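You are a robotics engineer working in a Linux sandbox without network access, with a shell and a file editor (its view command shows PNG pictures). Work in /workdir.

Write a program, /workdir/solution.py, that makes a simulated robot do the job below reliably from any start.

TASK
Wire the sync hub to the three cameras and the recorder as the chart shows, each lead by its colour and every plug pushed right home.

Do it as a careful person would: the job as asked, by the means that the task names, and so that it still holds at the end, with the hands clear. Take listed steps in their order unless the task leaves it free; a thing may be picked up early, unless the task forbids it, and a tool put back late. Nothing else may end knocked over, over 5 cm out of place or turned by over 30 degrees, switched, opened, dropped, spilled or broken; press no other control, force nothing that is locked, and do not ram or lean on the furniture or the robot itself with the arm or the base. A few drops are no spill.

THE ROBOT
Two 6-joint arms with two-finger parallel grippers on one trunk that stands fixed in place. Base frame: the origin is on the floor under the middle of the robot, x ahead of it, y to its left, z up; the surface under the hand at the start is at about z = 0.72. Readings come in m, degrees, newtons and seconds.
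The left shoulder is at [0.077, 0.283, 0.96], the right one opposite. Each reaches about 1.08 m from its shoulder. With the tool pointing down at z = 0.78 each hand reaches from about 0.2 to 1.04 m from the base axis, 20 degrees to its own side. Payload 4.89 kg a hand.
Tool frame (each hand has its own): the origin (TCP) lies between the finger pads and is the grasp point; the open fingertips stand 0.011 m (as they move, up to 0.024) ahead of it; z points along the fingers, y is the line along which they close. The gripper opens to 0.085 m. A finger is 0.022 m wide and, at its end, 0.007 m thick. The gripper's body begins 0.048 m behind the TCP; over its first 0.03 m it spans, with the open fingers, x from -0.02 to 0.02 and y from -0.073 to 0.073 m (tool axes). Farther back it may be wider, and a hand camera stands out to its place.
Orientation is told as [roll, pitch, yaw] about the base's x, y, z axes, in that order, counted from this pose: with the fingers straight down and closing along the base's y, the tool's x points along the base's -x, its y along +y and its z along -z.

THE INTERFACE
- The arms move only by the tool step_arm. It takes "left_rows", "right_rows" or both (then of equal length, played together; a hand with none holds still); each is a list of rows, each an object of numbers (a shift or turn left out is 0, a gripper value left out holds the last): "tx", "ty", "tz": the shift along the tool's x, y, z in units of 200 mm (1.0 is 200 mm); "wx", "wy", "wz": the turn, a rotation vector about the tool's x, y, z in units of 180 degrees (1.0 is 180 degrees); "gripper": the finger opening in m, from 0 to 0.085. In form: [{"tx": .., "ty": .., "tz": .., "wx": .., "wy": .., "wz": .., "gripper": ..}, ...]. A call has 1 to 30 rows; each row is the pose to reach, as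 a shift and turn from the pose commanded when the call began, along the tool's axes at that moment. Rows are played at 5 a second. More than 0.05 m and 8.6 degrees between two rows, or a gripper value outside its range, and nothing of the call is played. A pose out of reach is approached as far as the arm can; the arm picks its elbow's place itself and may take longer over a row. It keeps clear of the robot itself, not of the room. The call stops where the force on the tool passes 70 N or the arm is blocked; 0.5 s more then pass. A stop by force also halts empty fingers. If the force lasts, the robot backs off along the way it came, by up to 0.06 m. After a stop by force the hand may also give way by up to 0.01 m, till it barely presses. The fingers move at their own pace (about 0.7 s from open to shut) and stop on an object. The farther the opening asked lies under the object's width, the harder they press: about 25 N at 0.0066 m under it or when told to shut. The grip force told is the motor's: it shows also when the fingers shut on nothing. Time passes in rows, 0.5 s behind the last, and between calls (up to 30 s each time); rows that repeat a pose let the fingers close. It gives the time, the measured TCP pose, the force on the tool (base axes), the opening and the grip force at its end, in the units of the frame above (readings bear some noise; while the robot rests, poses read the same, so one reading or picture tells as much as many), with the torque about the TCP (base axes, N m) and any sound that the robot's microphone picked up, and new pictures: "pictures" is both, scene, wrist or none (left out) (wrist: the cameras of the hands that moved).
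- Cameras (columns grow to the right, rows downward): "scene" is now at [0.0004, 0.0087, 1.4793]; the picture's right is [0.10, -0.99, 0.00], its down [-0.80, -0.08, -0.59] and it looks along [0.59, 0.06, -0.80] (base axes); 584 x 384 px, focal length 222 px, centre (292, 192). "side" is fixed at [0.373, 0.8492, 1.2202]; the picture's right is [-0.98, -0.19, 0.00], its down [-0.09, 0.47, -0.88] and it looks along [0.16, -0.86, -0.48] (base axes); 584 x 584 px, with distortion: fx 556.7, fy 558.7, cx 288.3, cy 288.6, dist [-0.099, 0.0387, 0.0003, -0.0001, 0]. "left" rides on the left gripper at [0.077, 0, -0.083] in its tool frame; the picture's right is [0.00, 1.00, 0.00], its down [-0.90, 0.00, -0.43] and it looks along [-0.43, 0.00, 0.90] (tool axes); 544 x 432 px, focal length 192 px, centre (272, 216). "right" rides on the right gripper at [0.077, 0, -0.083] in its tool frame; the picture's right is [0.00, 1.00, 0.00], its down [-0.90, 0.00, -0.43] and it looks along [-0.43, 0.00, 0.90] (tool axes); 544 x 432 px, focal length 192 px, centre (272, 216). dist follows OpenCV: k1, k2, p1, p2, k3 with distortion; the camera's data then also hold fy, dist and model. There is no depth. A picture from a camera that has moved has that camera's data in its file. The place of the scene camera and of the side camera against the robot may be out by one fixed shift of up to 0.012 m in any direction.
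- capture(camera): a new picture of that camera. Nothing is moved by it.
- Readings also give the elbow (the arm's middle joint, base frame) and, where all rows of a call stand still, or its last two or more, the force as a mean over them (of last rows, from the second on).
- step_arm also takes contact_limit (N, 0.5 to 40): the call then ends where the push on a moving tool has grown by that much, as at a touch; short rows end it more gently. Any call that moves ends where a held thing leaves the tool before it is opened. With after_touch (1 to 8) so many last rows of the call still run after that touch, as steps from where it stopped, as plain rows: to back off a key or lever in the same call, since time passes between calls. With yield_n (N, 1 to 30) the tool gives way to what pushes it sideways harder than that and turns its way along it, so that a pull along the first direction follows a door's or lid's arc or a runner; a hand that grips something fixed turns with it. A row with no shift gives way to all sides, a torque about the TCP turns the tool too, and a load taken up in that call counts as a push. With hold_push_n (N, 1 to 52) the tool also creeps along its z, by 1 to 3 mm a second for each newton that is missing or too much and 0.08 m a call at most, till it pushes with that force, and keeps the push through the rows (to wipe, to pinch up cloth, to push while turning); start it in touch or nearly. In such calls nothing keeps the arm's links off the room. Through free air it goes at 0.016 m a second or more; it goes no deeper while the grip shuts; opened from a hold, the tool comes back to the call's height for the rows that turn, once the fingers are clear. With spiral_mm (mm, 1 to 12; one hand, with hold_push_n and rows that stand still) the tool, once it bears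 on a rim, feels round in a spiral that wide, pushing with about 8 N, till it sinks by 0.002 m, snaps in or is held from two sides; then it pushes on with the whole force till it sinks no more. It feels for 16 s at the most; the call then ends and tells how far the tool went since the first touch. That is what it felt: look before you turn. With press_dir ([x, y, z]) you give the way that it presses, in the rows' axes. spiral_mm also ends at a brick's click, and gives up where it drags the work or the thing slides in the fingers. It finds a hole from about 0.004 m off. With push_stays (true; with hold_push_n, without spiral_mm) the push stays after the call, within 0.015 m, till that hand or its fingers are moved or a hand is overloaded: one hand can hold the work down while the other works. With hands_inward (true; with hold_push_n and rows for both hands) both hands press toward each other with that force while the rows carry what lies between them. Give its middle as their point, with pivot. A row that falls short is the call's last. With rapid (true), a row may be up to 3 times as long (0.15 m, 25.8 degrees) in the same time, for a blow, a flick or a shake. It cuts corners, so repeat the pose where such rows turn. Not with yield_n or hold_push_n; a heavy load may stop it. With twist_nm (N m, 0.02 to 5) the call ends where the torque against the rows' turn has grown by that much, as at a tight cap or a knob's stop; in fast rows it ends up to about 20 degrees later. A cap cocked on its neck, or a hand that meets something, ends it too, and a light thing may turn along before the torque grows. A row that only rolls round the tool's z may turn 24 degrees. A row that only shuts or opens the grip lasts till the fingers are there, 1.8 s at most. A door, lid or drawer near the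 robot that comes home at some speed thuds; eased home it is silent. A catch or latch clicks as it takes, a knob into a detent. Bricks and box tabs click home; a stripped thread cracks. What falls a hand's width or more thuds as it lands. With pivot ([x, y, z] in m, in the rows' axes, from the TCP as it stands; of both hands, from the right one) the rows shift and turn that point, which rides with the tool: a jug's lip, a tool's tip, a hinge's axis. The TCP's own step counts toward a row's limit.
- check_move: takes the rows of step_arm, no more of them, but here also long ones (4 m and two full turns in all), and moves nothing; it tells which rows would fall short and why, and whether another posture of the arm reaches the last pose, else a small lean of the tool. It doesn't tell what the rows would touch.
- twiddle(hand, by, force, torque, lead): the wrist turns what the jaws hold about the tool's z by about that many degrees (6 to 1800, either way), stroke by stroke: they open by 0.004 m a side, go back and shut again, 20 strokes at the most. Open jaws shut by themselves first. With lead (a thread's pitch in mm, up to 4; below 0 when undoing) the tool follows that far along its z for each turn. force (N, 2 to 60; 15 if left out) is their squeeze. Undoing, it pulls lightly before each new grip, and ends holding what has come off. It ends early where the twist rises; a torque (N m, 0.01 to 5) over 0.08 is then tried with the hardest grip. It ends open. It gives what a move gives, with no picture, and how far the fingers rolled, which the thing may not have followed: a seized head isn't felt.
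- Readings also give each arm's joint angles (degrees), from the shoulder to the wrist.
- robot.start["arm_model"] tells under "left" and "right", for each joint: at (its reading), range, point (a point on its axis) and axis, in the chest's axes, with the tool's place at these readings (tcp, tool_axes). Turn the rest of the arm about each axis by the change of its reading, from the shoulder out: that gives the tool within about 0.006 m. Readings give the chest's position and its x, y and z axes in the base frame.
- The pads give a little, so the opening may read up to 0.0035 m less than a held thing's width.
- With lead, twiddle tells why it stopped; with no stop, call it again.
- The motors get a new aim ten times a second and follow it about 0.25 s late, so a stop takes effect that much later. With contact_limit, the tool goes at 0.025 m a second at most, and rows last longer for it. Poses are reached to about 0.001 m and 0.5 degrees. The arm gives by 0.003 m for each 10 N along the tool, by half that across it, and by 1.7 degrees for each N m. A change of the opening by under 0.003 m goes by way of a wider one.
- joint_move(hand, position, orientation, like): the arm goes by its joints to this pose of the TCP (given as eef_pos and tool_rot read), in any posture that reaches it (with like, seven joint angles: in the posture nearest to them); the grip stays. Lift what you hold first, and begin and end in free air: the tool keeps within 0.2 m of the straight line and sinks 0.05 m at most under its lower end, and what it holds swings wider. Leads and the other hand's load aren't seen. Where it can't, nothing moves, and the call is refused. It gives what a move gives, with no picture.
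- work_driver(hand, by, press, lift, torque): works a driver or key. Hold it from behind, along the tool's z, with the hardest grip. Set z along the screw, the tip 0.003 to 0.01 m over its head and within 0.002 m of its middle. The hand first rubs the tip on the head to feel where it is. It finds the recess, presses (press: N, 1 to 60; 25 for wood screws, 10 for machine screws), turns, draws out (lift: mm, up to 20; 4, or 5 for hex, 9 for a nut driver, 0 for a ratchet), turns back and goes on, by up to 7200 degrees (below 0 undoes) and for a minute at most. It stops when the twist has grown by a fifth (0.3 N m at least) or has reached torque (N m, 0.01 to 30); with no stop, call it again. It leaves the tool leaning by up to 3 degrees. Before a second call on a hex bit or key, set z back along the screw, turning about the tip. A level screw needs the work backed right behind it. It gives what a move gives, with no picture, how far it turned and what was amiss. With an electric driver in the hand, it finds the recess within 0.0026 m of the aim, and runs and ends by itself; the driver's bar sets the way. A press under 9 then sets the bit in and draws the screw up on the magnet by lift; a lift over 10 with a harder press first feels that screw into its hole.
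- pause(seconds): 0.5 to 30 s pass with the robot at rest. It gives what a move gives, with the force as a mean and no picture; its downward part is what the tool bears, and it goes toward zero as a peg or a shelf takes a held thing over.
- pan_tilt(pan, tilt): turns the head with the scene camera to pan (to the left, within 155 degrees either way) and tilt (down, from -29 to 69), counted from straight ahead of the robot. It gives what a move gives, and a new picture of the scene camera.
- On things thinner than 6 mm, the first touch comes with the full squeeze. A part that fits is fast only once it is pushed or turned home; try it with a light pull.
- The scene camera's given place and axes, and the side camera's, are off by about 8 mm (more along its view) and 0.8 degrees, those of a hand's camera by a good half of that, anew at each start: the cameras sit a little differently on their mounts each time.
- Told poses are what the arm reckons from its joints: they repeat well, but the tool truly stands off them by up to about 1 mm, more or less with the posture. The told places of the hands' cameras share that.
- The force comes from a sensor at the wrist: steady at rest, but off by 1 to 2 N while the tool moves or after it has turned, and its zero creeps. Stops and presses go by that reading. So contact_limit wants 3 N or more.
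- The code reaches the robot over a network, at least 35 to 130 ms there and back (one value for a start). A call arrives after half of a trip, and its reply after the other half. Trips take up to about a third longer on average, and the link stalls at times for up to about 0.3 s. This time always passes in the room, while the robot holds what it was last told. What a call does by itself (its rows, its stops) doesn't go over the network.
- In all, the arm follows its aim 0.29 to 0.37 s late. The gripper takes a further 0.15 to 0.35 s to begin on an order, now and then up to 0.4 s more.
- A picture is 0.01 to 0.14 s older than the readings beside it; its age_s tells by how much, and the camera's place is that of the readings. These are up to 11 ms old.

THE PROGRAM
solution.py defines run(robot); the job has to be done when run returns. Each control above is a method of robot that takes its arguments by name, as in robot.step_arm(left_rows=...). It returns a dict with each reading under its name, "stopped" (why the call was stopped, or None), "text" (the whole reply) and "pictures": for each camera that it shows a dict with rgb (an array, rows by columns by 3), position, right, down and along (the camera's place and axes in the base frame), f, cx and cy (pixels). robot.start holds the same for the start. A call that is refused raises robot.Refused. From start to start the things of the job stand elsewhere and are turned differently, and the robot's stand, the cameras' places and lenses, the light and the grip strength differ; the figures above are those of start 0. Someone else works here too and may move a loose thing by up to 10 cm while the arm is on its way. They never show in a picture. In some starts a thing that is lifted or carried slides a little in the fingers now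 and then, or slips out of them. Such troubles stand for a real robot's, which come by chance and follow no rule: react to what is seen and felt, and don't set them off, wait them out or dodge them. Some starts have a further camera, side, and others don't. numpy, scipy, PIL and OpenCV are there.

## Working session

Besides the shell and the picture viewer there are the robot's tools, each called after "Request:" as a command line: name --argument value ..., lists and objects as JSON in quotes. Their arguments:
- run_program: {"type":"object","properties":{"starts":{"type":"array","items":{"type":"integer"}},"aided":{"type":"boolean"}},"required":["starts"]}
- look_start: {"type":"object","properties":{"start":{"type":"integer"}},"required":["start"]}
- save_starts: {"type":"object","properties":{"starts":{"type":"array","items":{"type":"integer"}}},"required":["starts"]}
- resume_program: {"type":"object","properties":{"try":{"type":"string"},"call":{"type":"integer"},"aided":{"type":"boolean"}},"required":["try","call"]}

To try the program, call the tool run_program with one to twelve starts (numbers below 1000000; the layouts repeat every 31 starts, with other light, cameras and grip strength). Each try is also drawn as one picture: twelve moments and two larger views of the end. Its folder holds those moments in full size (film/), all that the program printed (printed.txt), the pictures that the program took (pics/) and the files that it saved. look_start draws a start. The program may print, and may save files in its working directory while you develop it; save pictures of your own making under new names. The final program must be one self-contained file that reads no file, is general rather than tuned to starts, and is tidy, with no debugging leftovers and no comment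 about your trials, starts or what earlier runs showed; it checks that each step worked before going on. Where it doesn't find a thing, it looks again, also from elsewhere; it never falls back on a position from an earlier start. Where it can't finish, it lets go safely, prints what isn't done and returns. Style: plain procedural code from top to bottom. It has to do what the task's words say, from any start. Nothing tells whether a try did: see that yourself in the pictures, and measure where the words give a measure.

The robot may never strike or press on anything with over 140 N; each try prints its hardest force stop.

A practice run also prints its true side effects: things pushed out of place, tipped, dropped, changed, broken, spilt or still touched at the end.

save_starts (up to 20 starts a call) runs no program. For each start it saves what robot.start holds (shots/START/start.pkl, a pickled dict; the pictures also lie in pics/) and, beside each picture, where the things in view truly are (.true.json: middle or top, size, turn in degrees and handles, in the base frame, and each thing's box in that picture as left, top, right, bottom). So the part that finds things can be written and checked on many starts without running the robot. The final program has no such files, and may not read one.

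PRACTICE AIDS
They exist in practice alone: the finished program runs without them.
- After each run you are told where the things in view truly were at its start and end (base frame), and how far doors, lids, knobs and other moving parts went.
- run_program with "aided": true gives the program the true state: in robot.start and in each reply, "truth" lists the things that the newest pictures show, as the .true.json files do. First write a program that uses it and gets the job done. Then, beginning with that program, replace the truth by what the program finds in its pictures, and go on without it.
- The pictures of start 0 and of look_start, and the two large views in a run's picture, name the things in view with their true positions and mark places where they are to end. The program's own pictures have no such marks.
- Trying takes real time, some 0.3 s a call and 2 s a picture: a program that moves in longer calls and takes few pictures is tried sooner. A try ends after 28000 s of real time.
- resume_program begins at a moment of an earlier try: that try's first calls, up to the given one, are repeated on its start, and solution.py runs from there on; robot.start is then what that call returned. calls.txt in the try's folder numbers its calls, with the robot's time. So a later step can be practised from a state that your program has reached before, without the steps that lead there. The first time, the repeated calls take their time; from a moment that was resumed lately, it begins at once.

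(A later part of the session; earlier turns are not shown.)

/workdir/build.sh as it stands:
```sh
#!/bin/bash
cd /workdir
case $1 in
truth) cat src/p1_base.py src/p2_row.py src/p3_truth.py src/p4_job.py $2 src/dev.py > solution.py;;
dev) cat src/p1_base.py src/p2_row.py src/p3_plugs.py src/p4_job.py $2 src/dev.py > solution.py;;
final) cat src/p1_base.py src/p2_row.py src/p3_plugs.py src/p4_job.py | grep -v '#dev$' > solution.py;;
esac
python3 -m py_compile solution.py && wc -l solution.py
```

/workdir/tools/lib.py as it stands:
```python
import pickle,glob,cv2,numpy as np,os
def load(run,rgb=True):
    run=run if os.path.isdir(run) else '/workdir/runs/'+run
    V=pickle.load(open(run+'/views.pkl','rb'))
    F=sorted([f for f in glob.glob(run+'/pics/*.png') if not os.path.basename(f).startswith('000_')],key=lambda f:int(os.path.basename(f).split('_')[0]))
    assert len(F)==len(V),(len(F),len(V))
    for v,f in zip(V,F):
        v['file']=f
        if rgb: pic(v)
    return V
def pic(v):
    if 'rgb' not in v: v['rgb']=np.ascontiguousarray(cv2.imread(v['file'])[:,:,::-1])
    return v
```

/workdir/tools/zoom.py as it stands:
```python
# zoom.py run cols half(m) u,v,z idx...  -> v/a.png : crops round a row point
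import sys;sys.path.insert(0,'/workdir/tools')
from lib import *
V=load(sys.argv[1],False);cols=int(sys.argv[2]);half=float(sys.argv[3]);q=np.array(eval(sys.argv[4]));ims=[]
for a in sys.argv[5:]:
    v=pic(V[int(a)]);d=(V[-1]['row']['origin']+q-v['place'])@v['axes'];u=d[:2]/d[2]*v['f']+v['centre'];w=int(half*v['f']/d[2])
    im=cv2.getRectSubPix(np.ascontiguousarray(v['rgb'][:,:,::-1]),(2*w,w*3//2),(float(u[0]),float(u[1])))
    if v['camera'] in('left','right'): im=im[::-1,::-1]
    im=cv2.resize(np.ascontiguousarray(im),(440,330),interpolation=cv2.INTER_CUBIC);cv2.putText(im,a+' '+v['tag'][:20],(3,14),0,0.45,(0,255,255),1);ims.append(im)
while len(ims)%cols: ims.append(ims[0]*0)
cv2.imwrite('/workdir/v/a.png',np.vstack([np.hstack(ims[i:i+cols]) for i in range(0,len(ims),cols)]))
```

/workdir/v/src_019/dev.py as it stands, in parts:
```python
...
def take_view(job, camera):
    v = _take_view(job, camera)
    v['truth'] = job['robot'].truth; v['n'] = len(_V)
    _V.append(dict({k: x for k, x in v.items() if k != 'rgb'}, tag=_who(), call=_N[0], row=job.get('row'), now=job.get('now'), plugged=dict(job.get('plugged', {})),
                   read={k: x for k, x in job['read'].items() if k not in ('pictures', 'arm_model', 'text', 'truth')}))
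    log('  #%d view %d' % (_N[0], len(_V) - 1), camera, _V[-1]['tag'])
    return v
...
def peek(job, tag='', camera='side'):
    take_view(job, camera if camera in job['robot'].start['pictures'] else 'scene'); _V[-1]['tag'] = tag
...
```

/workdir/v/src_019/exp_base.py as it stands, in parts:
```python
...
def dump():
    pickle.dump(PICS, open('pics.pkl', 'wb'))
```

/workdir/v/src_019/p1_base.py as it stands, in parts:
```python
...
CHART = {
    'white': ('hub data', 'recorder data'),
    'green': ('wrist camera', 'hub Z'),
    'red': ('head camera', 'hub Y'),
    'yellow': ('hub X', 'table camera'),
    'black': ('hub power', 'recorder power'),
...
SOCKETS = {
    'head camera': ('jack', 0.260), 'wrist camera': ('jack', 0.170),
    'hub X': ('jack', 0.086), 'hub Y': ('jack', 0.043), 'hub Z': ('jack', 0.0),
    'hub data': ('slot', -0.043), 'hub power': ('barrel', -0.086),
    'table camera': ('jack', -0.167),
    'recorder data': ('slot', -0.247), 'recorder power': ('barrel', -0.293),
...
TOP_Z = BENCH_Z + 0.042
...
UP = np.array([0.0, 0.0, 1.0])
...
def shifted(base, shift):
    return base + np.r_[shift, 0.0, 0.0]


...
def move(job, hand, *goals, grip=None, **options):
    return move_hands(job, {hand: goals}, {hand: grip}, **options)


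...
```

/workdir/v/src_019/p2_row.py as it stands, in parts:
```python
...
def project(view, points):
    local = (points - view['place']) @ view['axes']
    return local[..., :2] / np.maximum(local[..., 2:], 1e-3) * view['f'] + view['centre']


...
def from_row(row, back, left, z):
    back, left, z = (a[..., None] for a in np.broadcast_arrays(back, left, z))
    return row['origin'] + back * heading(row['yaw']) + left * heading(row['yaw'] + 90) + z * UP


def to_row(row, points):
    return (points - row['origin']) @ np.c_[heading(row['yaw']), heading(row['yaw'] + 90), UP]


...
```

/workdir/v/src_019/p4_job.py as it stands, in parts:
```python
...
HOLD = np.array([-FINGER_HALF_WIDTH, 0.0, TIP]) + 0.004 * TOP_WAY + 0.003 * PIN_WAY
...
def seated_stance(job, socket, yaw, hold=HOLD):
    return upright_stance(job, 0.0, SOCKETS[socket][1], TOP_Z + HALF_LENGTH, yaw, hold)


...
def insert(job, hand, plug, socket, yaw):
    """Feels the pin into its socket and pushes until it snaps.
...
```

```bash
cd /workdir && grep -n "view" runs/019_start108/log.txt | tail -24; tail -32 runs/019_start108/log.txt | cut -c1-170; python3 tools/zoom.py 019_start108 3 0.09 "(0,-0.086,0.79)" 86 96 100 101 102 103
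```

```text
309:  #257 t428 views_from<survey l [584.5, 299.2, 1011.6] [0.0, 4.8, 0.1] F[0.9, -2.6, 0.5] w85.2 r [585.9, -101.7, 1011.4] [0.0, 4.9, 0.2] F[-0.8, 2.2, -0.7] w85.2  
310:  #258 view 85 left views_from<survey
311:  #259 view 86 right views_from<survey
312:  #260 view 87 side peek<wire_lead
316:  #262 view 88 right plug_in<wire_lead
318:  #264 view 89 right grasp<plug_in
323:  #268 view 90 right held<plug_in
326:  #270 view 91 side peek<lay_out
329:  #273 view 92 side peek<lay_out
332:  #276 view 93 right held<insert
334:  #277 view 94 side peek<insert
346:  #288 t480 views_from<survey l [584.6, 298.9, 1011.7] [0.0, 4.8, 0.3] F[0.9, -1.9, 0.2] w85.2 r [586.5, -100.1, 1011.3] [0.1, 5.0, 0.2] F[0.3, 2.5, -1.4] w84.9  
347:  #289 view 95 left views_from<survey
348:  #290 view 96 right views_from<survey
349:  #291 view 97 side peek<wire_lead
353:  #293 view 98 right plug_in<wire_lead
355:  #295 view 99 right grasp<plug_in
360:  #299 view 100 right held<plug_in
365:  #303 view 101 right held<insert
367:  #304 view 102 side peek<insert
379:  #315 t521 views_from l [657.6, 269.4, 945.1] [0.2, -45.0, 0.3] F[-0.4, 0.5, 0.3] w85.2 r [660.0, -70.5, 946.1] [0.3, -44.8, 0.1] F[0.1, 0.4, 0.4] w85.2  
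380:  #316 view 103 left views_from
381:  #317 view 104 right views_from
383:  #319 view 105 side peek
  #293 view 98 right plug_in<wire_lead
  #294 t485 grasp<plug_in r [432.8, -68.9, 786.8] [0.3, 55.1, -9.5] F[-2.8, 3.7, -4.9] w84.9  
  #295 view 99 right grasp<plug_in
  close [[-0.0, 0.0], 0]
  #296 t487 grasp<plug_in r [431.8, -69.4, 766.8] [-0.4, 54.8, -10.0] F[-2.8, 4.0, -4.5] w25.2  
  #297 t488 grasp<plug_in r [431.8, -69.3, 746.3] [0.1, 55.0, -9.9] F[0.3, -0.1, 0.2] w25.2  
  #298 t490 set_grip<grasp r [431.8, -69.4, 746.3] [0.2, 55.0, -9.9] F[0.8, 0.1, 0.4] w14.7  
  #299 view 100 right held<plug_in
  in hand: pin 0.8 y 0.4 top 0.5 -94.0 90
  #300 t493 carry<raise_loop r [534.6, 0.7, 940.9] [-0.1, -21.0, -1.0] F[2.9, -2.7, 4.3] w14.7  
  #301 t497 carry<raise_loop r [714.3, 13.8, 851.9] [0.1, -15.1, 0.3] F[2.6, -2.4, 4.6] w14.7  
  #302 t499 carry<insert r [747.2, 14.1, 814.6] [-0.1, -34.9, 0.1] F[2.6, -3.2, 4.9] w14.7  
  #303 view 101 right held<insert
  in hand: pin 2.2 y -0.1 top -0.0 0.0 6
  #304 view 102 side peek<insert
  #305 t501 insert<deliver r [747.1, 14.0, 804.4] [-0.1, -35.0, 0.1] F[1.2, -0.4, 2.5] w14.7  STOP row 6 (right hand): the force on the tool changed by as much as was ask
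  #306 t505 push_down<insert r [747.7, 14.1, 795.6] [-0.3, -37.3, 0.1] F[-0.3, 0.5, 2.5] w14.7 HEARD snap STOP row 5 (right hand): it sank and bears again, or is held fro
  RESULT black hub power snap [0.2965, -0.2088, 2.2757]
  #307 t507 push_down<insert r [747.3, 14.2, 795.1] [-0.3, -38.0, -0.1] F[-6.0, -2.4, 19.3] w14.7  
  #308 t508 set_grip<deliver r [748.0, 14.2, 794.2] [-0.2, -38.1, -0.1] F[0.5, -0.5, 1.0] w27.9  
  #309 t509 deliver<plug_in r [747.1, 14.4, 804.3] [0.0, -34.2, 0.3] F[0.3, -0.1, 0.5] w27.9  
  #310 t510 deliver<plug_in r [747.5, 14.4, 793.6] [0.0, -35.0, 0.2] F[-0.1, 0.3, 0.3] w27.9  
  #311 t512 set_grip<deliver r [747.6, 14.2, 793.9] [0.0, -35.1, 0.2] F[-0.4, -0.5, 0.9] w15.3  
  #312 t513 push_down<press_home r [747.0, 14.3, 792.8] [0.1, -36.1, 0.0] F[-2.8, -2.5, 18.9] w15.3  
  #313 t516 set_grip<let_go r [746.9, 14.3, 792.8] [0.2, -36.1, 0.0] F[0.3, 0.5, 0.5] w27.9  
  #314 t518 let_go<press_home r [608.7, 14.2, 864.2] [-0.5, -35.2, 0.4] F[-0.6, 0.6, -0.1] w27.9  
  #315 t521 views_from l [657.6, 269.4, 945.1] [0.2, -45.0, 0.3] F[-0.4, 0.5, 0.3] w85.2 r [660.0, -70.5, 946.1] [0.3, -44.8, 0.1] F[0.1, 0.4, 0.4] w85.2  
  #316 view 103 left views_from
  #317 view 104 right views_from
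  #318 t524  l [485.5, 651.0, 1049.8] [-0.1, -0.2, -0.2] F[0.8, -2.6, -0.6] w85.2 r [486.6, -449.4, 1049.6] [0.0, -0.2, 0.1] F[-0.9, 1.9, -2.7] w85.2  
  #319 view 105 side peek
cpu 10.5237Traceback (most recent call last):
  File "/workdir/tools/zoom.py", line 7, in <module>
    im=cv2.getRectSubPix(np.ascontiguousarray(v['rgb'][:,:,::-1]),(2*w,w*3//2),(float(u[0]),float(u[1])))
cv2.error: OpenCV(4.12.0) /io/opencv/modules/core/src/matrix.cpp:246: error: (-215:Assertion failed) s >= 0 in function 'setSize'
```

View /workdir/v/a.png

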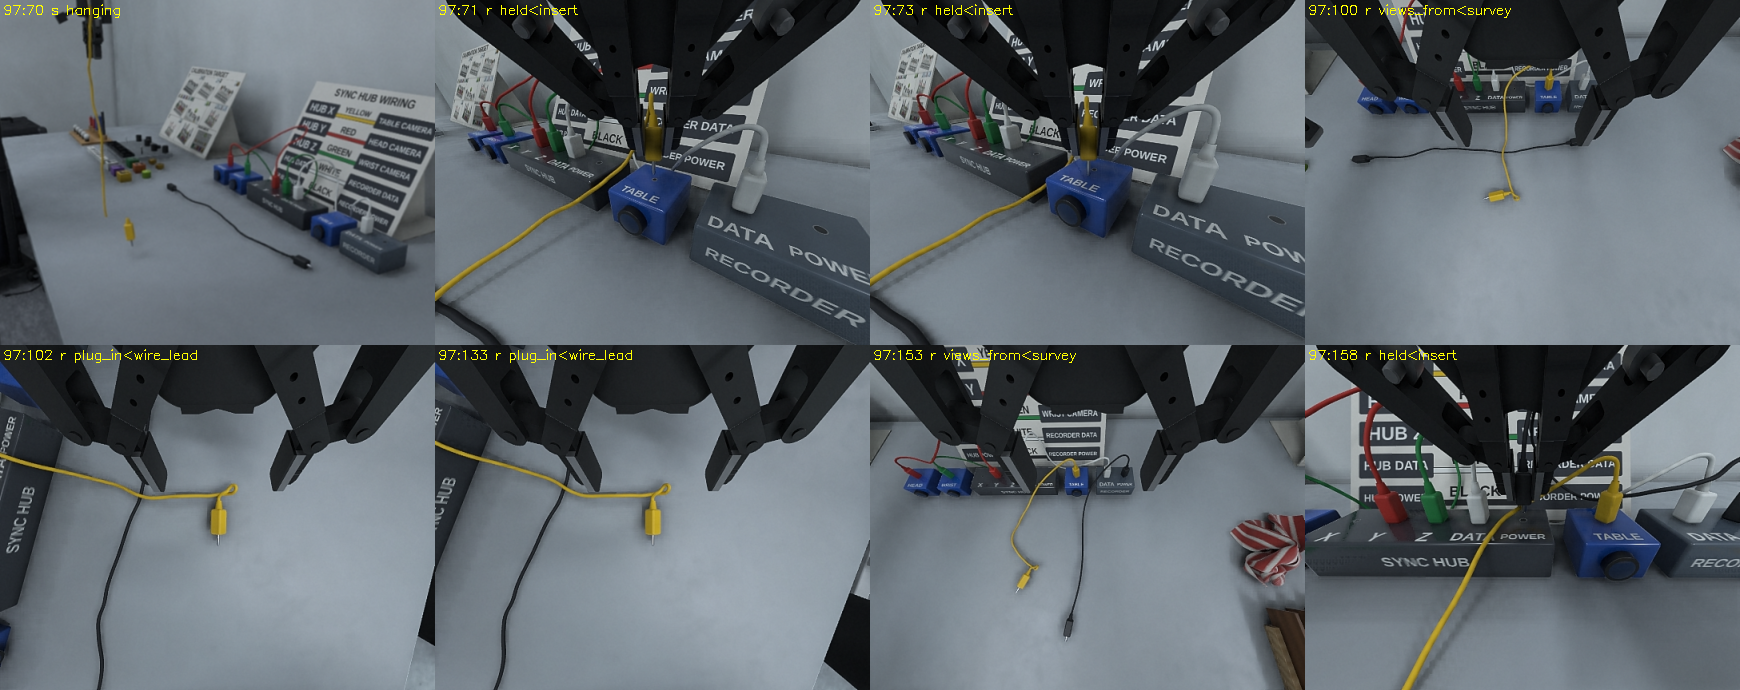

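```bash
cd /workdir && python3 tools/zoom.py 019_start108 3 0.1 "(0,-0.06,0.79)" 86 87 96 97 101 102 104 105 84
```

```text
(no output)
```

View /workdir/v/a.png

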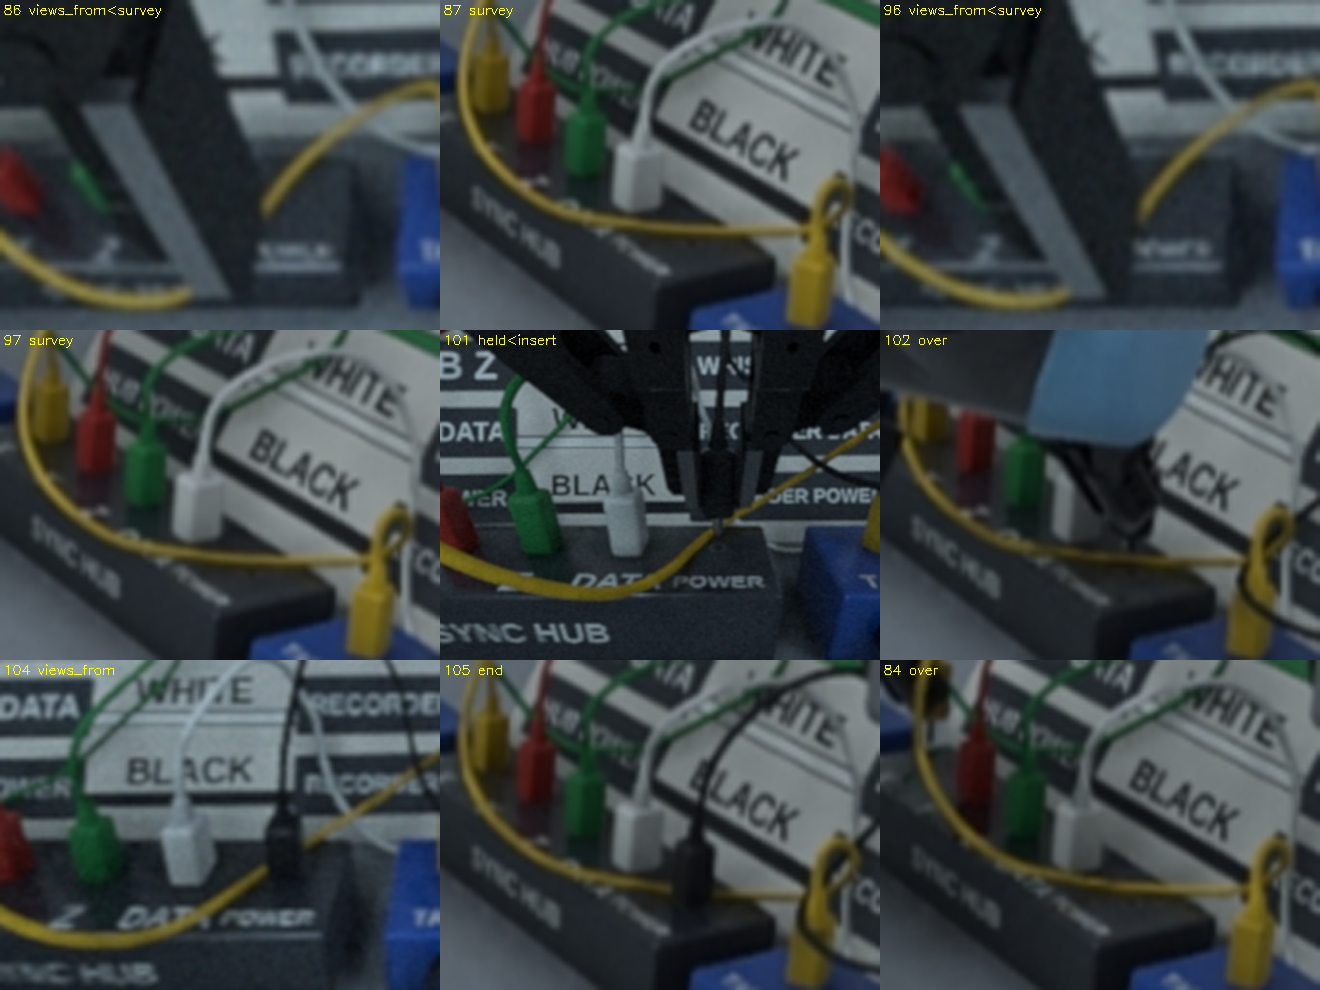

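```bash
cd /workdir; cat tools/mids.py tools/lib.py; python3 tools/mids.py '01[789]_*' | cut -c1-200
```

```text
import sys;sys.path.insert(0,'/workdir/tools')
from lib import *
exec(open('/workdir/src/p1_base.py').read())
for a in sys.argv[1:]:
 for run in sorted(glob.glob('/workdir/runs/'+a)):
  try: V=pickle.load(open(run+'/views.pkl','rb'))
  except: continue
  out=[]
  for c in CHART:
    k=next((i for i,v in enumerate(V) if all(s in v['plugged'] for s in CHART[c])),None)
    if k is None: continue
    q=[np.array(t['centre'])-v['row']['origin'] for v in V[k:k+3] for t in v['truth'] or [] if t['name']==c+' sync lead']
    if q: out.append((k,'%s(%4.0f,%3.0f)'%(c[0],q[0][0]*1000,q[0][2]*1000-762)))
  print(run[14:],' '.join(o for k,o in sorted(out)))
import pickle,glob,cv2,numpy as np,os
def load(run,rgb=True):
    run=run if os.path.isdir(run) else '/workdir/runs/'+run
    V=pickle.load(open(run+'/views.pkl','rb'))
    F=sorted([f for f in glob.glob(run+'/pics/*.png') if not os.path.basename(f).startswith('000_')],key=lambda f:int(os.path.basename(f).split('_')[0]))
    assert len(F)==len(V),(len(F),len(V))
    for v,f in zip(V,F):
        v['file']=f
        if rgb: pic(v)
    return V
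def pic(v):
    if 'rgb' not in v: v['rgb']=np.ascontiguousarray(cv2.imread(v['file'])[:,:,::-1])
    return v
017_start65 w(  44, 29) g(  62, 42) r(  68, 65) y(  71, 77) b(  23, 38)
017_start81 w(  43, 32) g(  49, 22) r(  37, 83) y(  67, 75) b(  21, 37)
017_start82 w(  44, 25) g(  60, 40) r(  35, 84) y(  69, 74) b(  21, 37)
017_start83 w(  42, 26) g(  60, 45) r(  69, 69) y(  25, 89) b(  28, 57)
017_start84 w(  42, 26) g( -45, 28) r(  42, 52) y(  69, 78) b(  23, 64)
017_start85 w(  45, 20) g(  51, 32) r(  36, 82) y(  60, 65) b(  18, 43)
017_start87 w(  43, 25) g(  55, 39) r(  36, 83) y(  65, 66) b(  20, 40)
017_start88 w(  44, 26) g(  59, 45) r(  67, 69) y(  69, 76) b(  21, 37)
018_start100 w(  49, 20) g(  51, 18) r(  62, 47) y(  68, 68) b(  20, 37)
018_start101 w(  43, 26) g(  55, 38) r(  61, 48) y(  70, 75) b(  22, 38)
018_start89 w(  43, 26) g(  51, 36) r(  58, 48) y(  62, 72) b(  25, 54)
018_start90 w(  42, 26) g(  46, 19) r(  32, 86) y(  66, 74) b(  20, 37)
018_start91 w(  50, 20) g(  63, 41) r(  59, 41) y(  68, 62) b(  21, 38)
018_start92 w(  47, 28) g(  52, 39) r(  34, 86) y(  57, 52) b(  13, 32)
018_start94 w(  41, 26) g(  58, 39) r(  34, 87) y(  67, 77) b(  21, 38)
018_start95 w(  45, 21) g(  60, 47) r(  58, 49) y(  64, 72) b(  26, 58)
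018_start96 w(  41, 26) g(  60, 43) r(  68, 66) y(  68, 76) b(  25, 57)
018_start97 w(  40, 27) g(  48, 22) r(  36, 84) b(  35, 38) y( -20, 24)
018_start98 w(  44, 21) g(  58, 39) r(  32, 89) y(  66, 73) b(  20, 37)
018_start99 w(  42, 26) g(  53, 43) r(  36, 83) y(  27, 88) b(  20, 38)
019_start102 w(  43, 23) g(  53, 42) r(  36, 83) y(  64, 76) b(  24, 56)
019_start103 w(  41, 26) g(  47, 19) r(  35, 83) y(  60, 48) b(  21, 38)
019_start104 w(  41, 26) g(  61, 45) r(  68, 65) y(  67, 73) b( -41, 22)
019_start105 w(  44, 26) g(  60, 44) r(  32, 86) y(  35, 85) b(  26, 57)
019_start106 w(  46, 33) g(  60, 45) r(  68, 69) y(  68, 75) b(  21, 38)
019_start107 w(  46, 21) g(  60, 44) r(  35, 85) y(  62, 69) b(  25, 54)
019_start108 w(  45, 29) g(  61, 43) r(  74, 76) y( -15, 41) b(  27, 60)
019_start109 w(  44, 23) g(  47, 18) r(  68, 65) y(  62, 70) b(  19, 43)
019_start110 w(  41, 26) g(  51, 37) r(  57, 49) y(  67, 57) b(  21, 39)
019_start111 w(  38, 41) g(  47, 18) r(  35, 84) y(  27, 70) b(  11, 43)
019_start112 w(  41, 26) g(  48, 23) r(  39, 76) y(  66, 72) b(  21, 38)
019_start113 w(  44, 26) g(  62, 42) r(  35, 86) y(  25, 89) b(  21, 38)
```

```bash
cd /workdir && cat > tools/ytw.py <<'E'
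import sys;sys.path.insert(0,'/workdir/tools')
from lib import *
import re
exec(open('/workdir/src/p1_base.py').read())
c=sys.argv[1]
rows=[]
for a in sys.argv[2:]:
 for run in sorted(glob.glob('/workdir/runs/'+a)):
  try: V=pickle.load(open(run+'/views.pkl','rb'))
  except: continue
  k=next((i for i,v in enumerate(V) if all(s in v['plugged'] for s in CHART[c])),None)
  if k is None: continue
  k1=next(i for i,v in enumerate(V) if any(s in v['plugged'] for s in CHART[c]))
  first=[s for s in CHART[c] if s in V[k1]['plugged']][0]
  o=V[k]['row']['origin']
  q=[np.array(t['centre'])-o for v in V[k:k+3] for t in v['truth'] or [] if t['name']==c+' sync lead']
  P={round((t['centre'][1]-o[1])*100):t['yaw'] for v in V[k:k+3] for t in v['truth'] or [] if t['name']==c+' plug'}
  fr=[(np.round((np.array(t['centre'])-o)[:2],2).tolist(),t['yaw']) for v in V[k1:k1+2] for t in v['truth'] or [] if t['name']==c+' plug' and t['centre'][2]<0.75][:1]
  rows.append((q[0][0],'%s first=%s yaw%d mid(%4.0f,%4.0f,%3.0f)'%(run[14:],first[:6],V[k]['plugged'][first],q[0][0]*1000,q[0][1]*1000,q[0][2]*1000-762),[P[p] for p in sorted(P)],fr))
for r in sorted(rows): print(*r[1:])
E
python3 tools/ytw.py yellow '01[6789]_*'
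```

```text
018_start97 first=table  yaw30 mid( -20, -15, 24) [-149.0, 91.0] [([-0.26, -0.05], 13.0)]
019_start108 first=table  yaw30 mid( -15, -44, 41) [120.0, -90.0] [([-0.35, -0.05], -104.0)]
017_start83 first=table  yaw30 mid(  25, -17, 89) [121.0, 0.0] [([-0.34, -0.07], 105.0)]
019_start113 first=table  yaw30 mid(  25, -17, 89) [120.0, 0.0] [([-0.37, -0.05], 98.0)]
018_start99 first=table  yaw30 mid(  27, -19, 88) [121.0, 0.0] [([-0.36, -0.07], 111.0)]
019_start111 first=table  yaw30 mid(  27, -19, 70) [120.0, 0.0] [([-0.37, -0.08], 111.0)]
016_start65 first=table  yaw30 mid(  35, -16, 86) [119.0, 89.0] [([-0.31, 0.05], 61.0)]
019_start105 first=table  yaw30 mid(  35, -16, 85) [120.0, 89.0] [([-0.33, 0.01], 67.0)]
016_start69 first=table  yaw30 mid(  55, -28, 47) [120.0, 0.0] [([-0.35, -0.09], 105.0)]
018_start92 first=table  yaw30 mid(  57, -52, 52) [-60.0, 90.0] [([-0.34, -0.06], 79.0)]
019_start103 first=table  yaw30 mid(  60, -35, 48) [120.0, 0.0] [([-0.36, -0.06], -98.0)]
017_start85 first=table  yaw30 mid(  60, -25, 65) [120.0, 1.0] [([-0.35, -0.02], 103.0)]
019_start107 first=table  yaw30 mid(  62, -25, 69) [120.0, 0.0] [([-0.35, -0.08], 110.0)]
019_start109 first=table  yaw30 mid(  62, -24, 70) [121.0, 0.0] [([-0.36, -0.08], 115.0)]
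018_start89 first=table  yaw30 mid(  62, -25, 72) [120.0, 1.0] [([-0.34, 0.0], 95.0)]
016_start71 first=table  yaw30 mid(  63, -30, 73) [121.0, -2.0] [([-0.35, -0.08], 100.0)]
018_start95 first=table  yaw30 mid(  64, -25, 72) [120.0, 0.0] [([-0.35, -0.02], 90.0)]
019_start102 first=table  yaw30 mid(  64, -27, 76) [120.0, 0.0] [([-0.35, -0.05], 105.0)]
016_start76 first=table  yaw30 mid(  65, -29, 69) [120.0, -1.0] [([-0.32, 0.01], 99.0)]
017_start87 first=table  yaw30 mid(  65, -30, 66) [121.0, 1.0] [([-0.33, -0.03], 105.0)]
016_start79 first=table  yaw30 mid(  66, -34, 62) [120.0, 0.0] [([-0.32, -0.02], 84.0)]
018_start90 first=table  yaw30 mid(  66, -29, 74) [121.0, 1.0] [([-0.36, -0.08], 123.0)]
018_start98 first=table  yaw30 mid(  66, -27, 73) [121.0, 1.0] [([-0.37, -0.07], 108.0)]
019_start112 first=table  yaw30 mid(  66, -30, 72) [121.0, 0.0] [([-0.33, -0.02], 110.0)]
016_start67 first=table  yaw30 mid(  66, -29, 76) [121.0, 3.0] [([-0.35, -0.08], 102.0)]
019_start110 first=table  yaw30 mid(  67, -33, 57) [120.0, 0.0] [([-0.34, -0.06], 104.0)]
019_start104 first=table  yaw30 mid(  67, -30, 73) [121.0, -1.0] [([-0.36, -0.07], 156.0)]
016_start72 first=table  yaw30 mid(  67, -33, 59) [120.0, 0.0] [([-0.33, -0.03], 87.0)]
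017_start81 first=table  yaw30 mid(  67, -32, 75) [120.0, 2.0] [([-0.34, -0.03], 117.0)]
018_start94 first=table  yaw30 mid(  67, -33, 77) [120.0, 0.0] [([-0.34, 0.0], 69.0)]
016_start74 first=table  yaw30 mid(  67, -31, 74) [120.0, 1.0] [([-0.34, -0.02], 87.0)]
018_start91 first=table  yaw30 mid(  68, -36, 62) [120.0, -1.0] [([-0.32, -0.01], -157.0)]
018_start100 first=table  yaw30 mid(  68, -29, 68) [120.0, 1.0] [([-0.35, -0.02], 90.0)]
016_start68 first=table  yaw30 mid(  68, -33, 79) [120.0, 0.0] [([-0.34, -0.04], 99.0)]
016_start75 first=table  yaw30 mid(  68, -33, 72) [122.0, -1.0] [([-0.34, -0.05], 100.0)]
019_start106 first=table  yaw30 mid(  68, -33, 75) [120.0, 0.0] [([-0.37, -0.07], 117.0)]
018_start96 first=table  yaw30 mid(  68, -33, 76) [119.0, -1.0] [([-0.34, -0.04], 99.0)]
017_start84 first=table  yaw30 mid(  69, -33, 78) [121.0, -1.0] [([-0.36, -0.07], 123.0)]
017_start82 first=table  yaw30 mid(  69, -33, 74) [118.0, 0.0] [([-0.35, -0.08], 109.0)]
017_start88 first=table  yaw30 mid(  69, -33, 76) [120.0, 0.0] [([-0.33, -0.03], 95.0)]
016_start63 first=table  yaw30 mid(  69, -33, 78) [119.0, 0.0] [([-0.33, 0.01], 79.0)]
018_start101 first=table  yaw30 mid(  70, -34, 75) [121.0, 1.0] [([-0.34, 0.0], 93.0)]
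016_start73 first=table  yaw30 mid(  70, -35, 76) [120.0, 0.0] [([-0.34, -0.07], 138.0)]
017_start65 first=table  yaw30 mid(  71, -33, 77) [120.0, -2.0] [([-0.34, -0.05], 113.0)]
```

```bash
cd /workdir && cat src/x.py; grep -n "^row" runs/019_start108/log.txt; sed -n 296,312p runs/019_start108/calls.txt | cut -c1-140; python3 - <<'E'
import pickle,numpy as np
V=pickle.load(open('runs/019_start108/views.pkl','rb'))
for i in (95,96):
    v=V[i];p,R=v['tool'];print(v['camera'],(R.T@(v['place']-p)).tolist(),(R.T@v['axes']).tolist())
print(V[101]['plugged'],V[101]['call'])
E
```

```text
def run(robot):
    import pickle
    V = pickle.load(open('/workdir/runs/011_start33/views.pkl', 'rb'))
    job = {'robot': robot, 'read': robot.start, 'heard': '', 'mounts': {}, 'plugged': {}, 'failed': [], 'row': V[-1]['row']}
    hand = 'right'
    hanging = present_stance(job, hand)
    peek(job, 'hooked')
    carry(job, hand, shifted(hanging, 0.1 * heading(job['row']['yaw']) + 0.02 * UP), step=0.018)
    peek(job, 'back')
    carry(job, hand, upright_stance(job, -0.42, -0.147, HANG_Z, 90), step=0.018)
    peek(job, 'front')
15:row {'origin': array([0.76587865, 0.10037923, 0.        ]), 'yaw': np.float64(0.21654371867504096)}
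296 487.0 s step_arm
297 488.5 s step_arm
298 489.8 s step_arm
299 489.9 s capture
300 493.4 s step_arm
301 496.7 s step_arm
302 499.0 s step_arm
303 499.1 s capture
304 499.1 s capture
305 500.9 s step_arm
306 504.9 s step_arm
307 506.6 s step_arm
308 508.3 s step_arm
309 509.2 s step_arm
310 510.4 s step_arm
311 511.7 s step_arm
312 513.4 s step_arm
left [0.0802561163680175, 0.0023725946406486565, -0.08532231848584824] [[-0.00907500116573508, -0.9029759977467586, -0.42965460761766333], [0.9999520294019298, -0.009778218329090456, -0.0005703869486340013], [-0.0036862108353406878, -0.4296391730913961, 0.9030214187908387]]
right [0.0825668831743335, 0.0023327703022950454, -0.0923179935208048] [[-0.0005758310250471856, -0.9044723364442107, -0.42659178499565753], [0.999999546439532, -0.0008444240809956381, 0.0004405322939277838], [-0.0007586736491732374, -0.4265913378383254, 0.9044724124568985]]
{'recorder data': 0.0, 'hub data': 0.0, 'wrist camera': np.float64(-30.0), 'hub Z': 0.0, 'head camera': np.float64(-30.0), 'hub Y': 0.0, 'table camera': np.float64(30.0), 'hub X': 0.0, 'recorder power': np.float64(30.0)} 303
```

```bash
cd /workdir && cat > src/xjob.py <<'E'

def resumed(robot, run, index):
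    import pickle
    V = pickle.load(open('/workdir/runs/%s/views.pkl' % run, 'rb'))
    job = {'robot': robot, 'read': robot.start, 'heard': '', 'mounts': {}, 'plugged': dict(V[index]['plugged']), 'failed': [], 'row': V[-1]['row']}
    for v in V:
        if 'tool' in v:
            p, R = v['tool']; job['mounts'][v['camera']] = {'place': R.T @ (v['place'] - p), 'axes': R.T @ v['axes']}
    return job
E
cat > src/x.py <<'E'

def run(robot):
    job = resumed(robot, '019_start108', 101)
    hand = 'right'
    touching = shifted(seated_stance(job, 'hub power', 0.0), 0.012 * UP)
    at = lambda u, v, z: shifted(touching, np.array([u, v, z]) / 1000)
    take_view(job, hand)
    # spiral
    a = np.radians(np.arange(0, 721, 30)); r = np.minimum(a / (2 * np.pi), 1) * 16
    move(job, hand, at(0, 0, 1.5), *[at(x, y, 1.5) for x, y in zip(1.4 * r * np.cos(a), r * np.sin(a))], at(0, 0, 1.5), at(0, 0, 11), step=0.012)
    take_view(job, hand); peek(job)
    # back
    move(job, hand, at(0, 0, 1.5), at(35, 0, 1.5), step=0.008)
    take_view(job, hand); peek(job)
    move(job, hand, at(0, 0, 1.5), at(0, 0, 11), step=0.008)
    take_view(job, hand); peek(job)
    # forward
    move(job, hand, at(0, 0, 25), at(30, 0, 25), at(30, 0, 1.5), at(-60, 0, 1.5), step=0.008)
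    take_view(job, hand); peek(job)
    move(job, hand, at(0, 0, 1.5), step=0.008)
    take_view(job, hand); peek(job)
    move(job, hand, at(0, 0, 11), step=0.008)
    take_view(job, hand); peek(job)
E
./build.sh dev "src/xjob.py src/x.py"
```

```text
979 solution.py
```

Request:
resume_program --try "019_start108" --call 302 --aided true

```text
start 108: the program ran to its end; ended at 520 s after 20 calls; force stops 0; side effects: sync black a is still touched; picture: runs/020_start108/film.png
truly, at the start (base frame, m): red sync lead middle [0.534, -0.008, 0.724]; red plug middle [0.479, 0.225, 0.727], turned -4.0 degrees; red plug middle [0.585, -0.241, 0.727], turned 175.0 degrees; white sync lead middle [0.523, 0.047, 0.723]; white plug middle [0.542, 0.293, 0.727], turned -4.0 degrees; white plug middle [0.504, -0.198, 0.727], turned 176.0 degrees; yellow sync lead middle [0.638, -0.044, 0.724]; yellow plug middle [0.588, 0.199, 0.727], turned 11.0 degrees; yellow plug middle [0.692, -0.285, 0.727], turned -164.0 degrees; black sync lead middle [0.645, 0.176, 0.723]; black plug middle [0.654, 0.42, 0.727], turned -5.0 degrees; black plug middle [0.605, -0.067, 0.727], turned 167.0 degrees; green sync lead middle [0.687, 0.054, 0.723]; green plug middle [0.695, 0.302, 0.727], turned -1.0 degrees; green plug middle [0.682, -0.195, 0.727], turned 179.0 degrees; yellow pattern block middle [0.511, 0.497, 0.732], turned -86.0 degrees
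truly, at the end (base frame, m): red sync lead middle [0.84, 0.237, 0.838]; red plug middle [0.767, 0.36, 0.775], turned 60.0 degrees; red plug middle [0.767, 0.143, 0.775], turned -180.0 degrees; white sync lead middle [0.811, -0.025, 0.791]; white plug middle [0.767, 0.057, 0.778], turned 0.0 degrees; white plug middle [0.768, -0.147, 0.778], turned 180.0 degrees; yellow sync lead middle [0.75, 0.044, 0.799]; yellow plug middle [0.767, -0.067, 0.775], turned 120.0 degrees; yellow plug middle [0.767, 0.186, 0.775], turned -91.0 degrees; black sync lead middle [0.798, -0.059, 0.823]; black plug middle [0.766, 0.014, 0.799], turned 0.0 degrees; black plug middle [0.767, -0.193, 0.777], turned 121.0 degrees; green sync lead middle [0.827, 0.162, 0.805]; green plug middle [0.767, 0.27, 0.775], turned 60.0 degrees; green plug middle [0.767, 0.1, 0.775], turned -180.0 degrees; wiring chart middle [0.933, 0.078, 0.853], turned -89.0 degrees
```

```bash
cd /workdir && python3 tools/zoom.py 020_start108 4 0.1 "(0,-0.06,0.78)" 0 1 3 5 7 9 11 12 2 4 8 10; grep -v view runs/020_start108/log.txt | cut -c1-150
```

```text
  #2 t503  r [766.6, 22.9, 806.8] [-0.1, -34.9, 0.1] F[3.0, -2.7, 5.0] w14.7  
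  #3 t506  r [747.3, 13.9, 816.4] [-0.1, -34.9, 0.1] F[3.3, -2.7, 5.4] w14.7  
  #6 t509  r [782.6, 14.3, 807.4] [0.6, -35.3, 0.2] F[2.4, -2.7, 6.5] w14.7  
  #9 t511  r [746.8, 14.6, 816.9] [-0.5, -34.7, 0.5] F[3.1, -2.0, 4.5] w14.7  
  #12 t516  r [687.6, 14.2, 807.1] [0.1, -35.2, 0.1] F[4.0, -3.3, 5.7] w14.7  
  #15 t518  r [747.2, 14.7, 806.4] [0.1, -35.1, 0.1] F[3.2, -3.4, 5.7] w14.7  
  #18 t520  r [747.3, 13.7, 816.8] [0.1, -34.7, 0.1] F[3.8, -3.0, 5.4] w14.7  
cpu 0.2108
```

View /workdir/v/a.png

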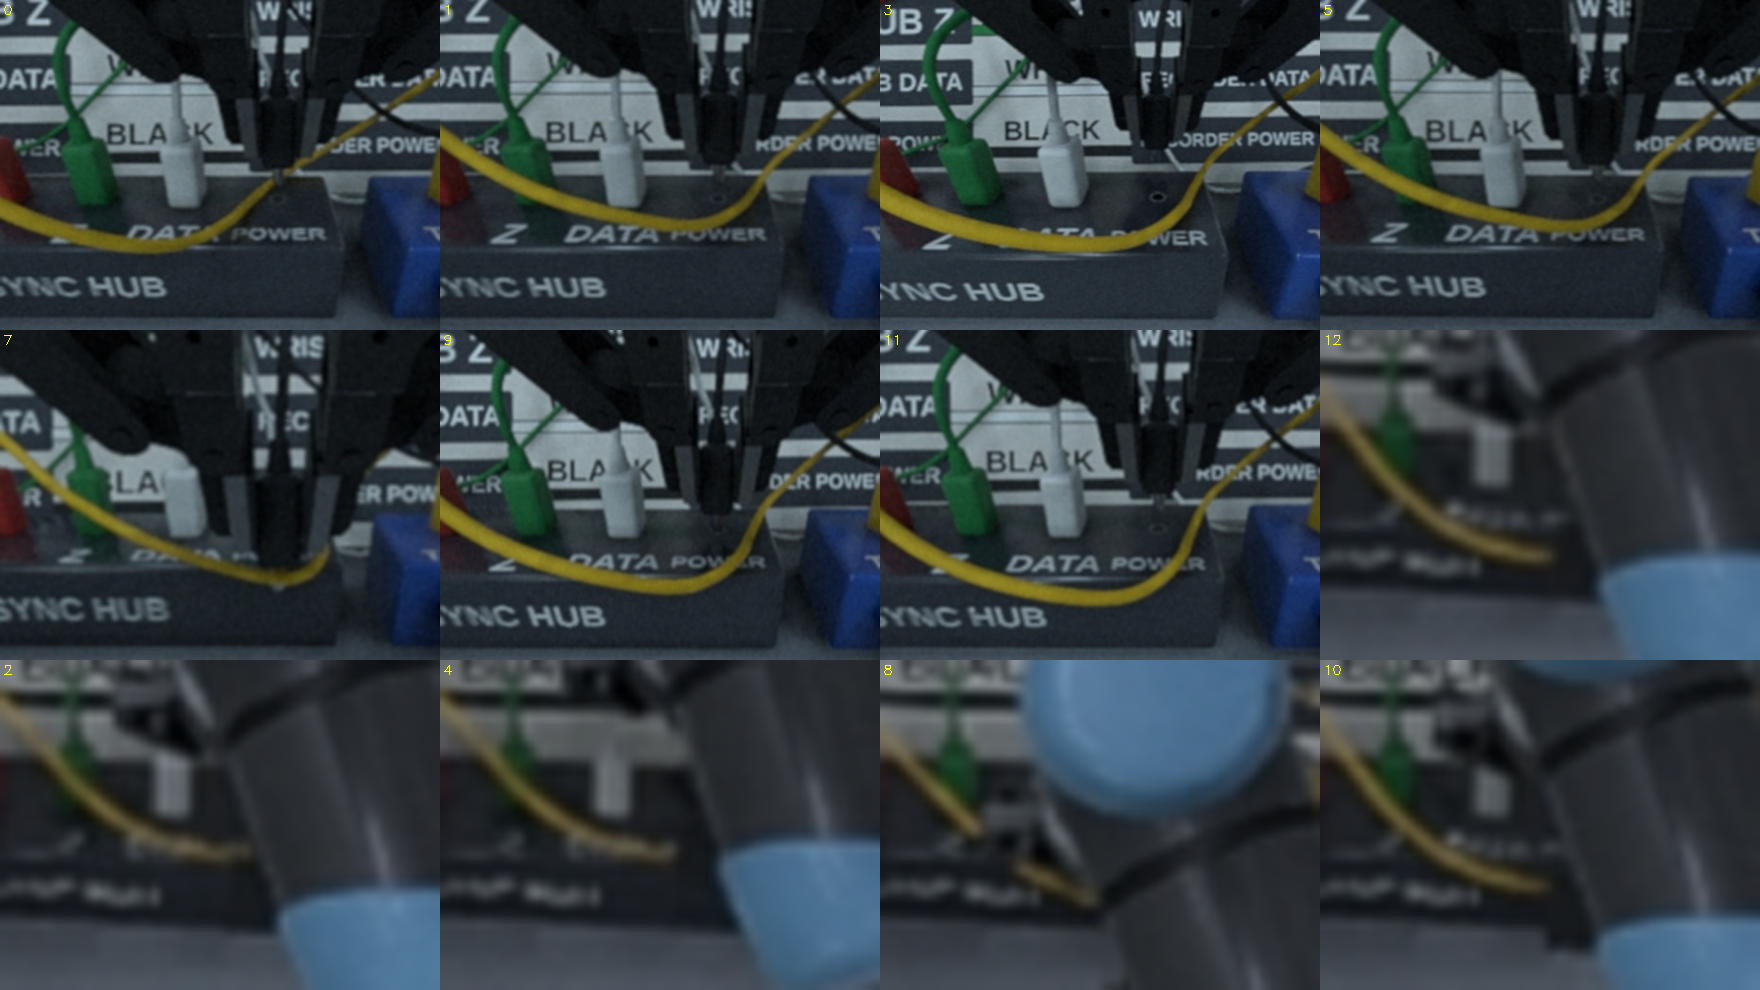

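```bash
cd /workdir
cat > tools/t_sock.py <<'E'
import sys;sys.path.insert(0,'/workdir/tools')
from lib import *
for f in ('p1_base','p2_row','p3_plugs'): exec(open('/workdir/src/%s.py'%f).read())
out=[]
for run in sorted(glob.glob('/workdir/runs/01[0-9]_*')+glob.glob('/workdir/runs/020*')):
  try: V=load(run,False)
  except Exception as e: continue
  for i,v in enumerate(V):
    if v['tag']!='held<insert' and not ('020' in run and i in (0,1,5,11)): continue
    if '020' not in run and (i+1>=len(V) or V[i+1]['tag']!='over'): continue
    if 'tool' not in v: continue
    p,R=v['tool'];q=to_row(v['row'],p+R@HOLD)
    s=min(SOCKETS,key=lambda s:abs(SOCKETS[s][1]-q[1]))
    st=np.arange(-0.024,0.0241,0.0005)
    g=from_row(v['row'],st[:,None],SOCKETS[s][1]+st,TOP_Z+0.002)
    im=cv2.remap(pic(v)['rgb'],project(v,g).astype(np.float32),None,cv2.INTER_LINEAR)
    out.append((run[14:],i,s,im,np.percentile(v['rgb'],80,axis=(0,1))));del v['rgb']
pickle.dump(out,open('/workdir/v/sock.pkl','wb'));print(len(out))
E
python3 tools/t_sock.py
cat > tools/t_sock2.py <<'E'
import pickle,numpy as np,cv2
D=pickle.load(open('/workdir/v/sock.pkl','rb'))
st=np.arange(-0.024,0.0241,0.0005);U,W=np.meshgrid(st,st,indexing='ij');Rr=np.hypot(U,W)
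res=[]
for run,i,s,im,w in D:
    ring=(Rr<0.013)&(np.hypot((U+0.003)/(1.6 if 'data' in s else 1.2),W)>0.0065)
    p=cv2.GaussianBlur(im,(0,0),1.5)[ring].astype(float)
    m=np.median(p,axis=0)
    d=np.abs(p-m).max(axis=1)/m.max()
    res.append((np.percentile(d,95),run,i,s,im,ring))
res.sort(key=lambda r:-r[0])
print(np.round(np.percentile([r[0] for r in res],[50,80,90,95,98]),2))
ims=[]
for sc,run,i,s,im,ring in res[:48]:
    im=np.clip(im[:,:,::-1]*1.5,0,255).astype(np.uint8);e=ring^cv2.erode(ring.astype(np.uint8),np.ones((2,2))).astype(bool);im[e]=im[e]//2+np.uint8([60,0,60])
    im=cv2.resize(np.ascontiguousarray(im[::-1,::-1]),(160,160));cv2.putText(im,'%s:%d %.2f'%(run.replace('start',''),i,sc),(2,12),0,0.42,(0,255,255),1);ims.append(im)
cv2.imwrite('/workdir/v/a.png',np.vstack([np.hstack(ims[i:i+8]) for i in range(0,48,8)]))
E
python3 tools/t_sock2.py
```

```text
Traceback (most recent call last):
  File "/workdir/tools/t_sock.py", line 12, in <module>
    p,R=v['tool'];q=to_row(v['row'],p+R@HOLD)
                                        ^^^^
NameError: name 'HOLD' is not defined
Traceback (most recent call last):
  File "/workdir/tools/t_sock2.py", line 2, in <module>
    D=pickle.load(open('/workdir/v/sock.pkl','rb'))
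                  ~~~~^^^^^^^^^^^^^^^^^^^^^^^^^^^^
FileNotFoundError: [Errno 2] No such file or directory: '/workdir/v/sock.pkl'
```

View /workdir/v/a.png

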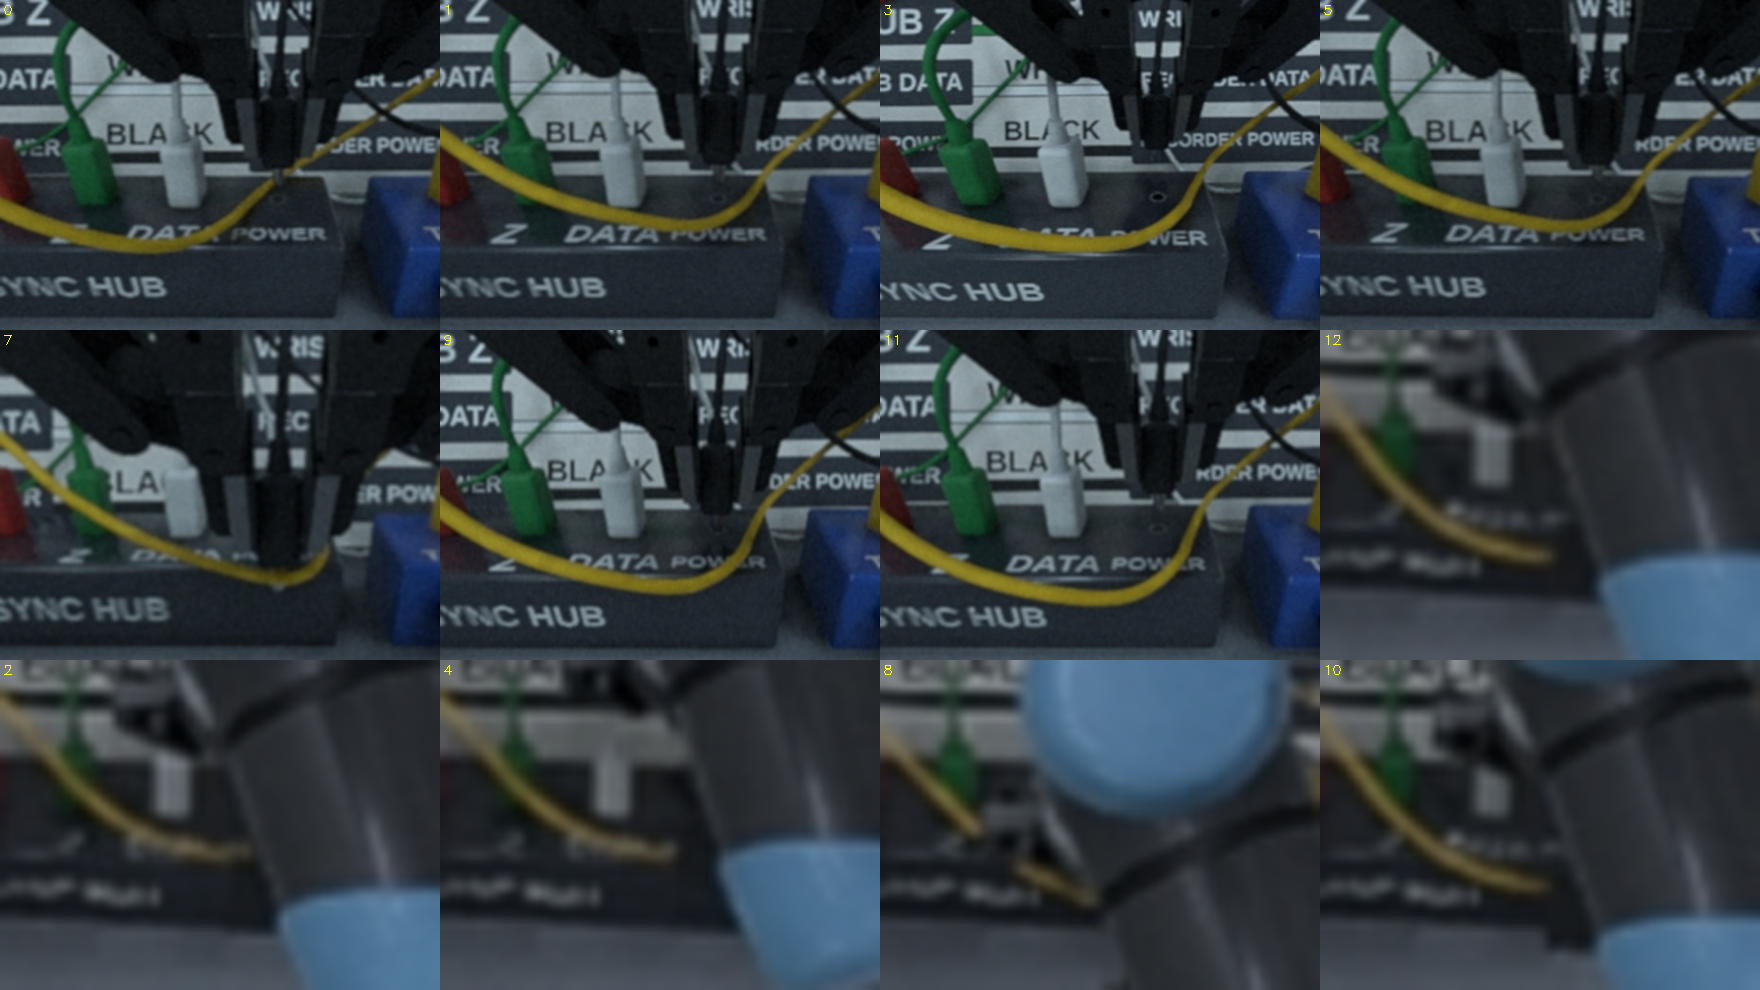

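```bash
cd /workdir && sed -i "s/'p3_plugs')/'p3_plugs','p4_job')/" tools/t_sock.py && python3 tools/t_sock.py && python3 tools/t_sock2.py
```

```text
899
[0.17 0.24 0.28 0.32 0.47]
```

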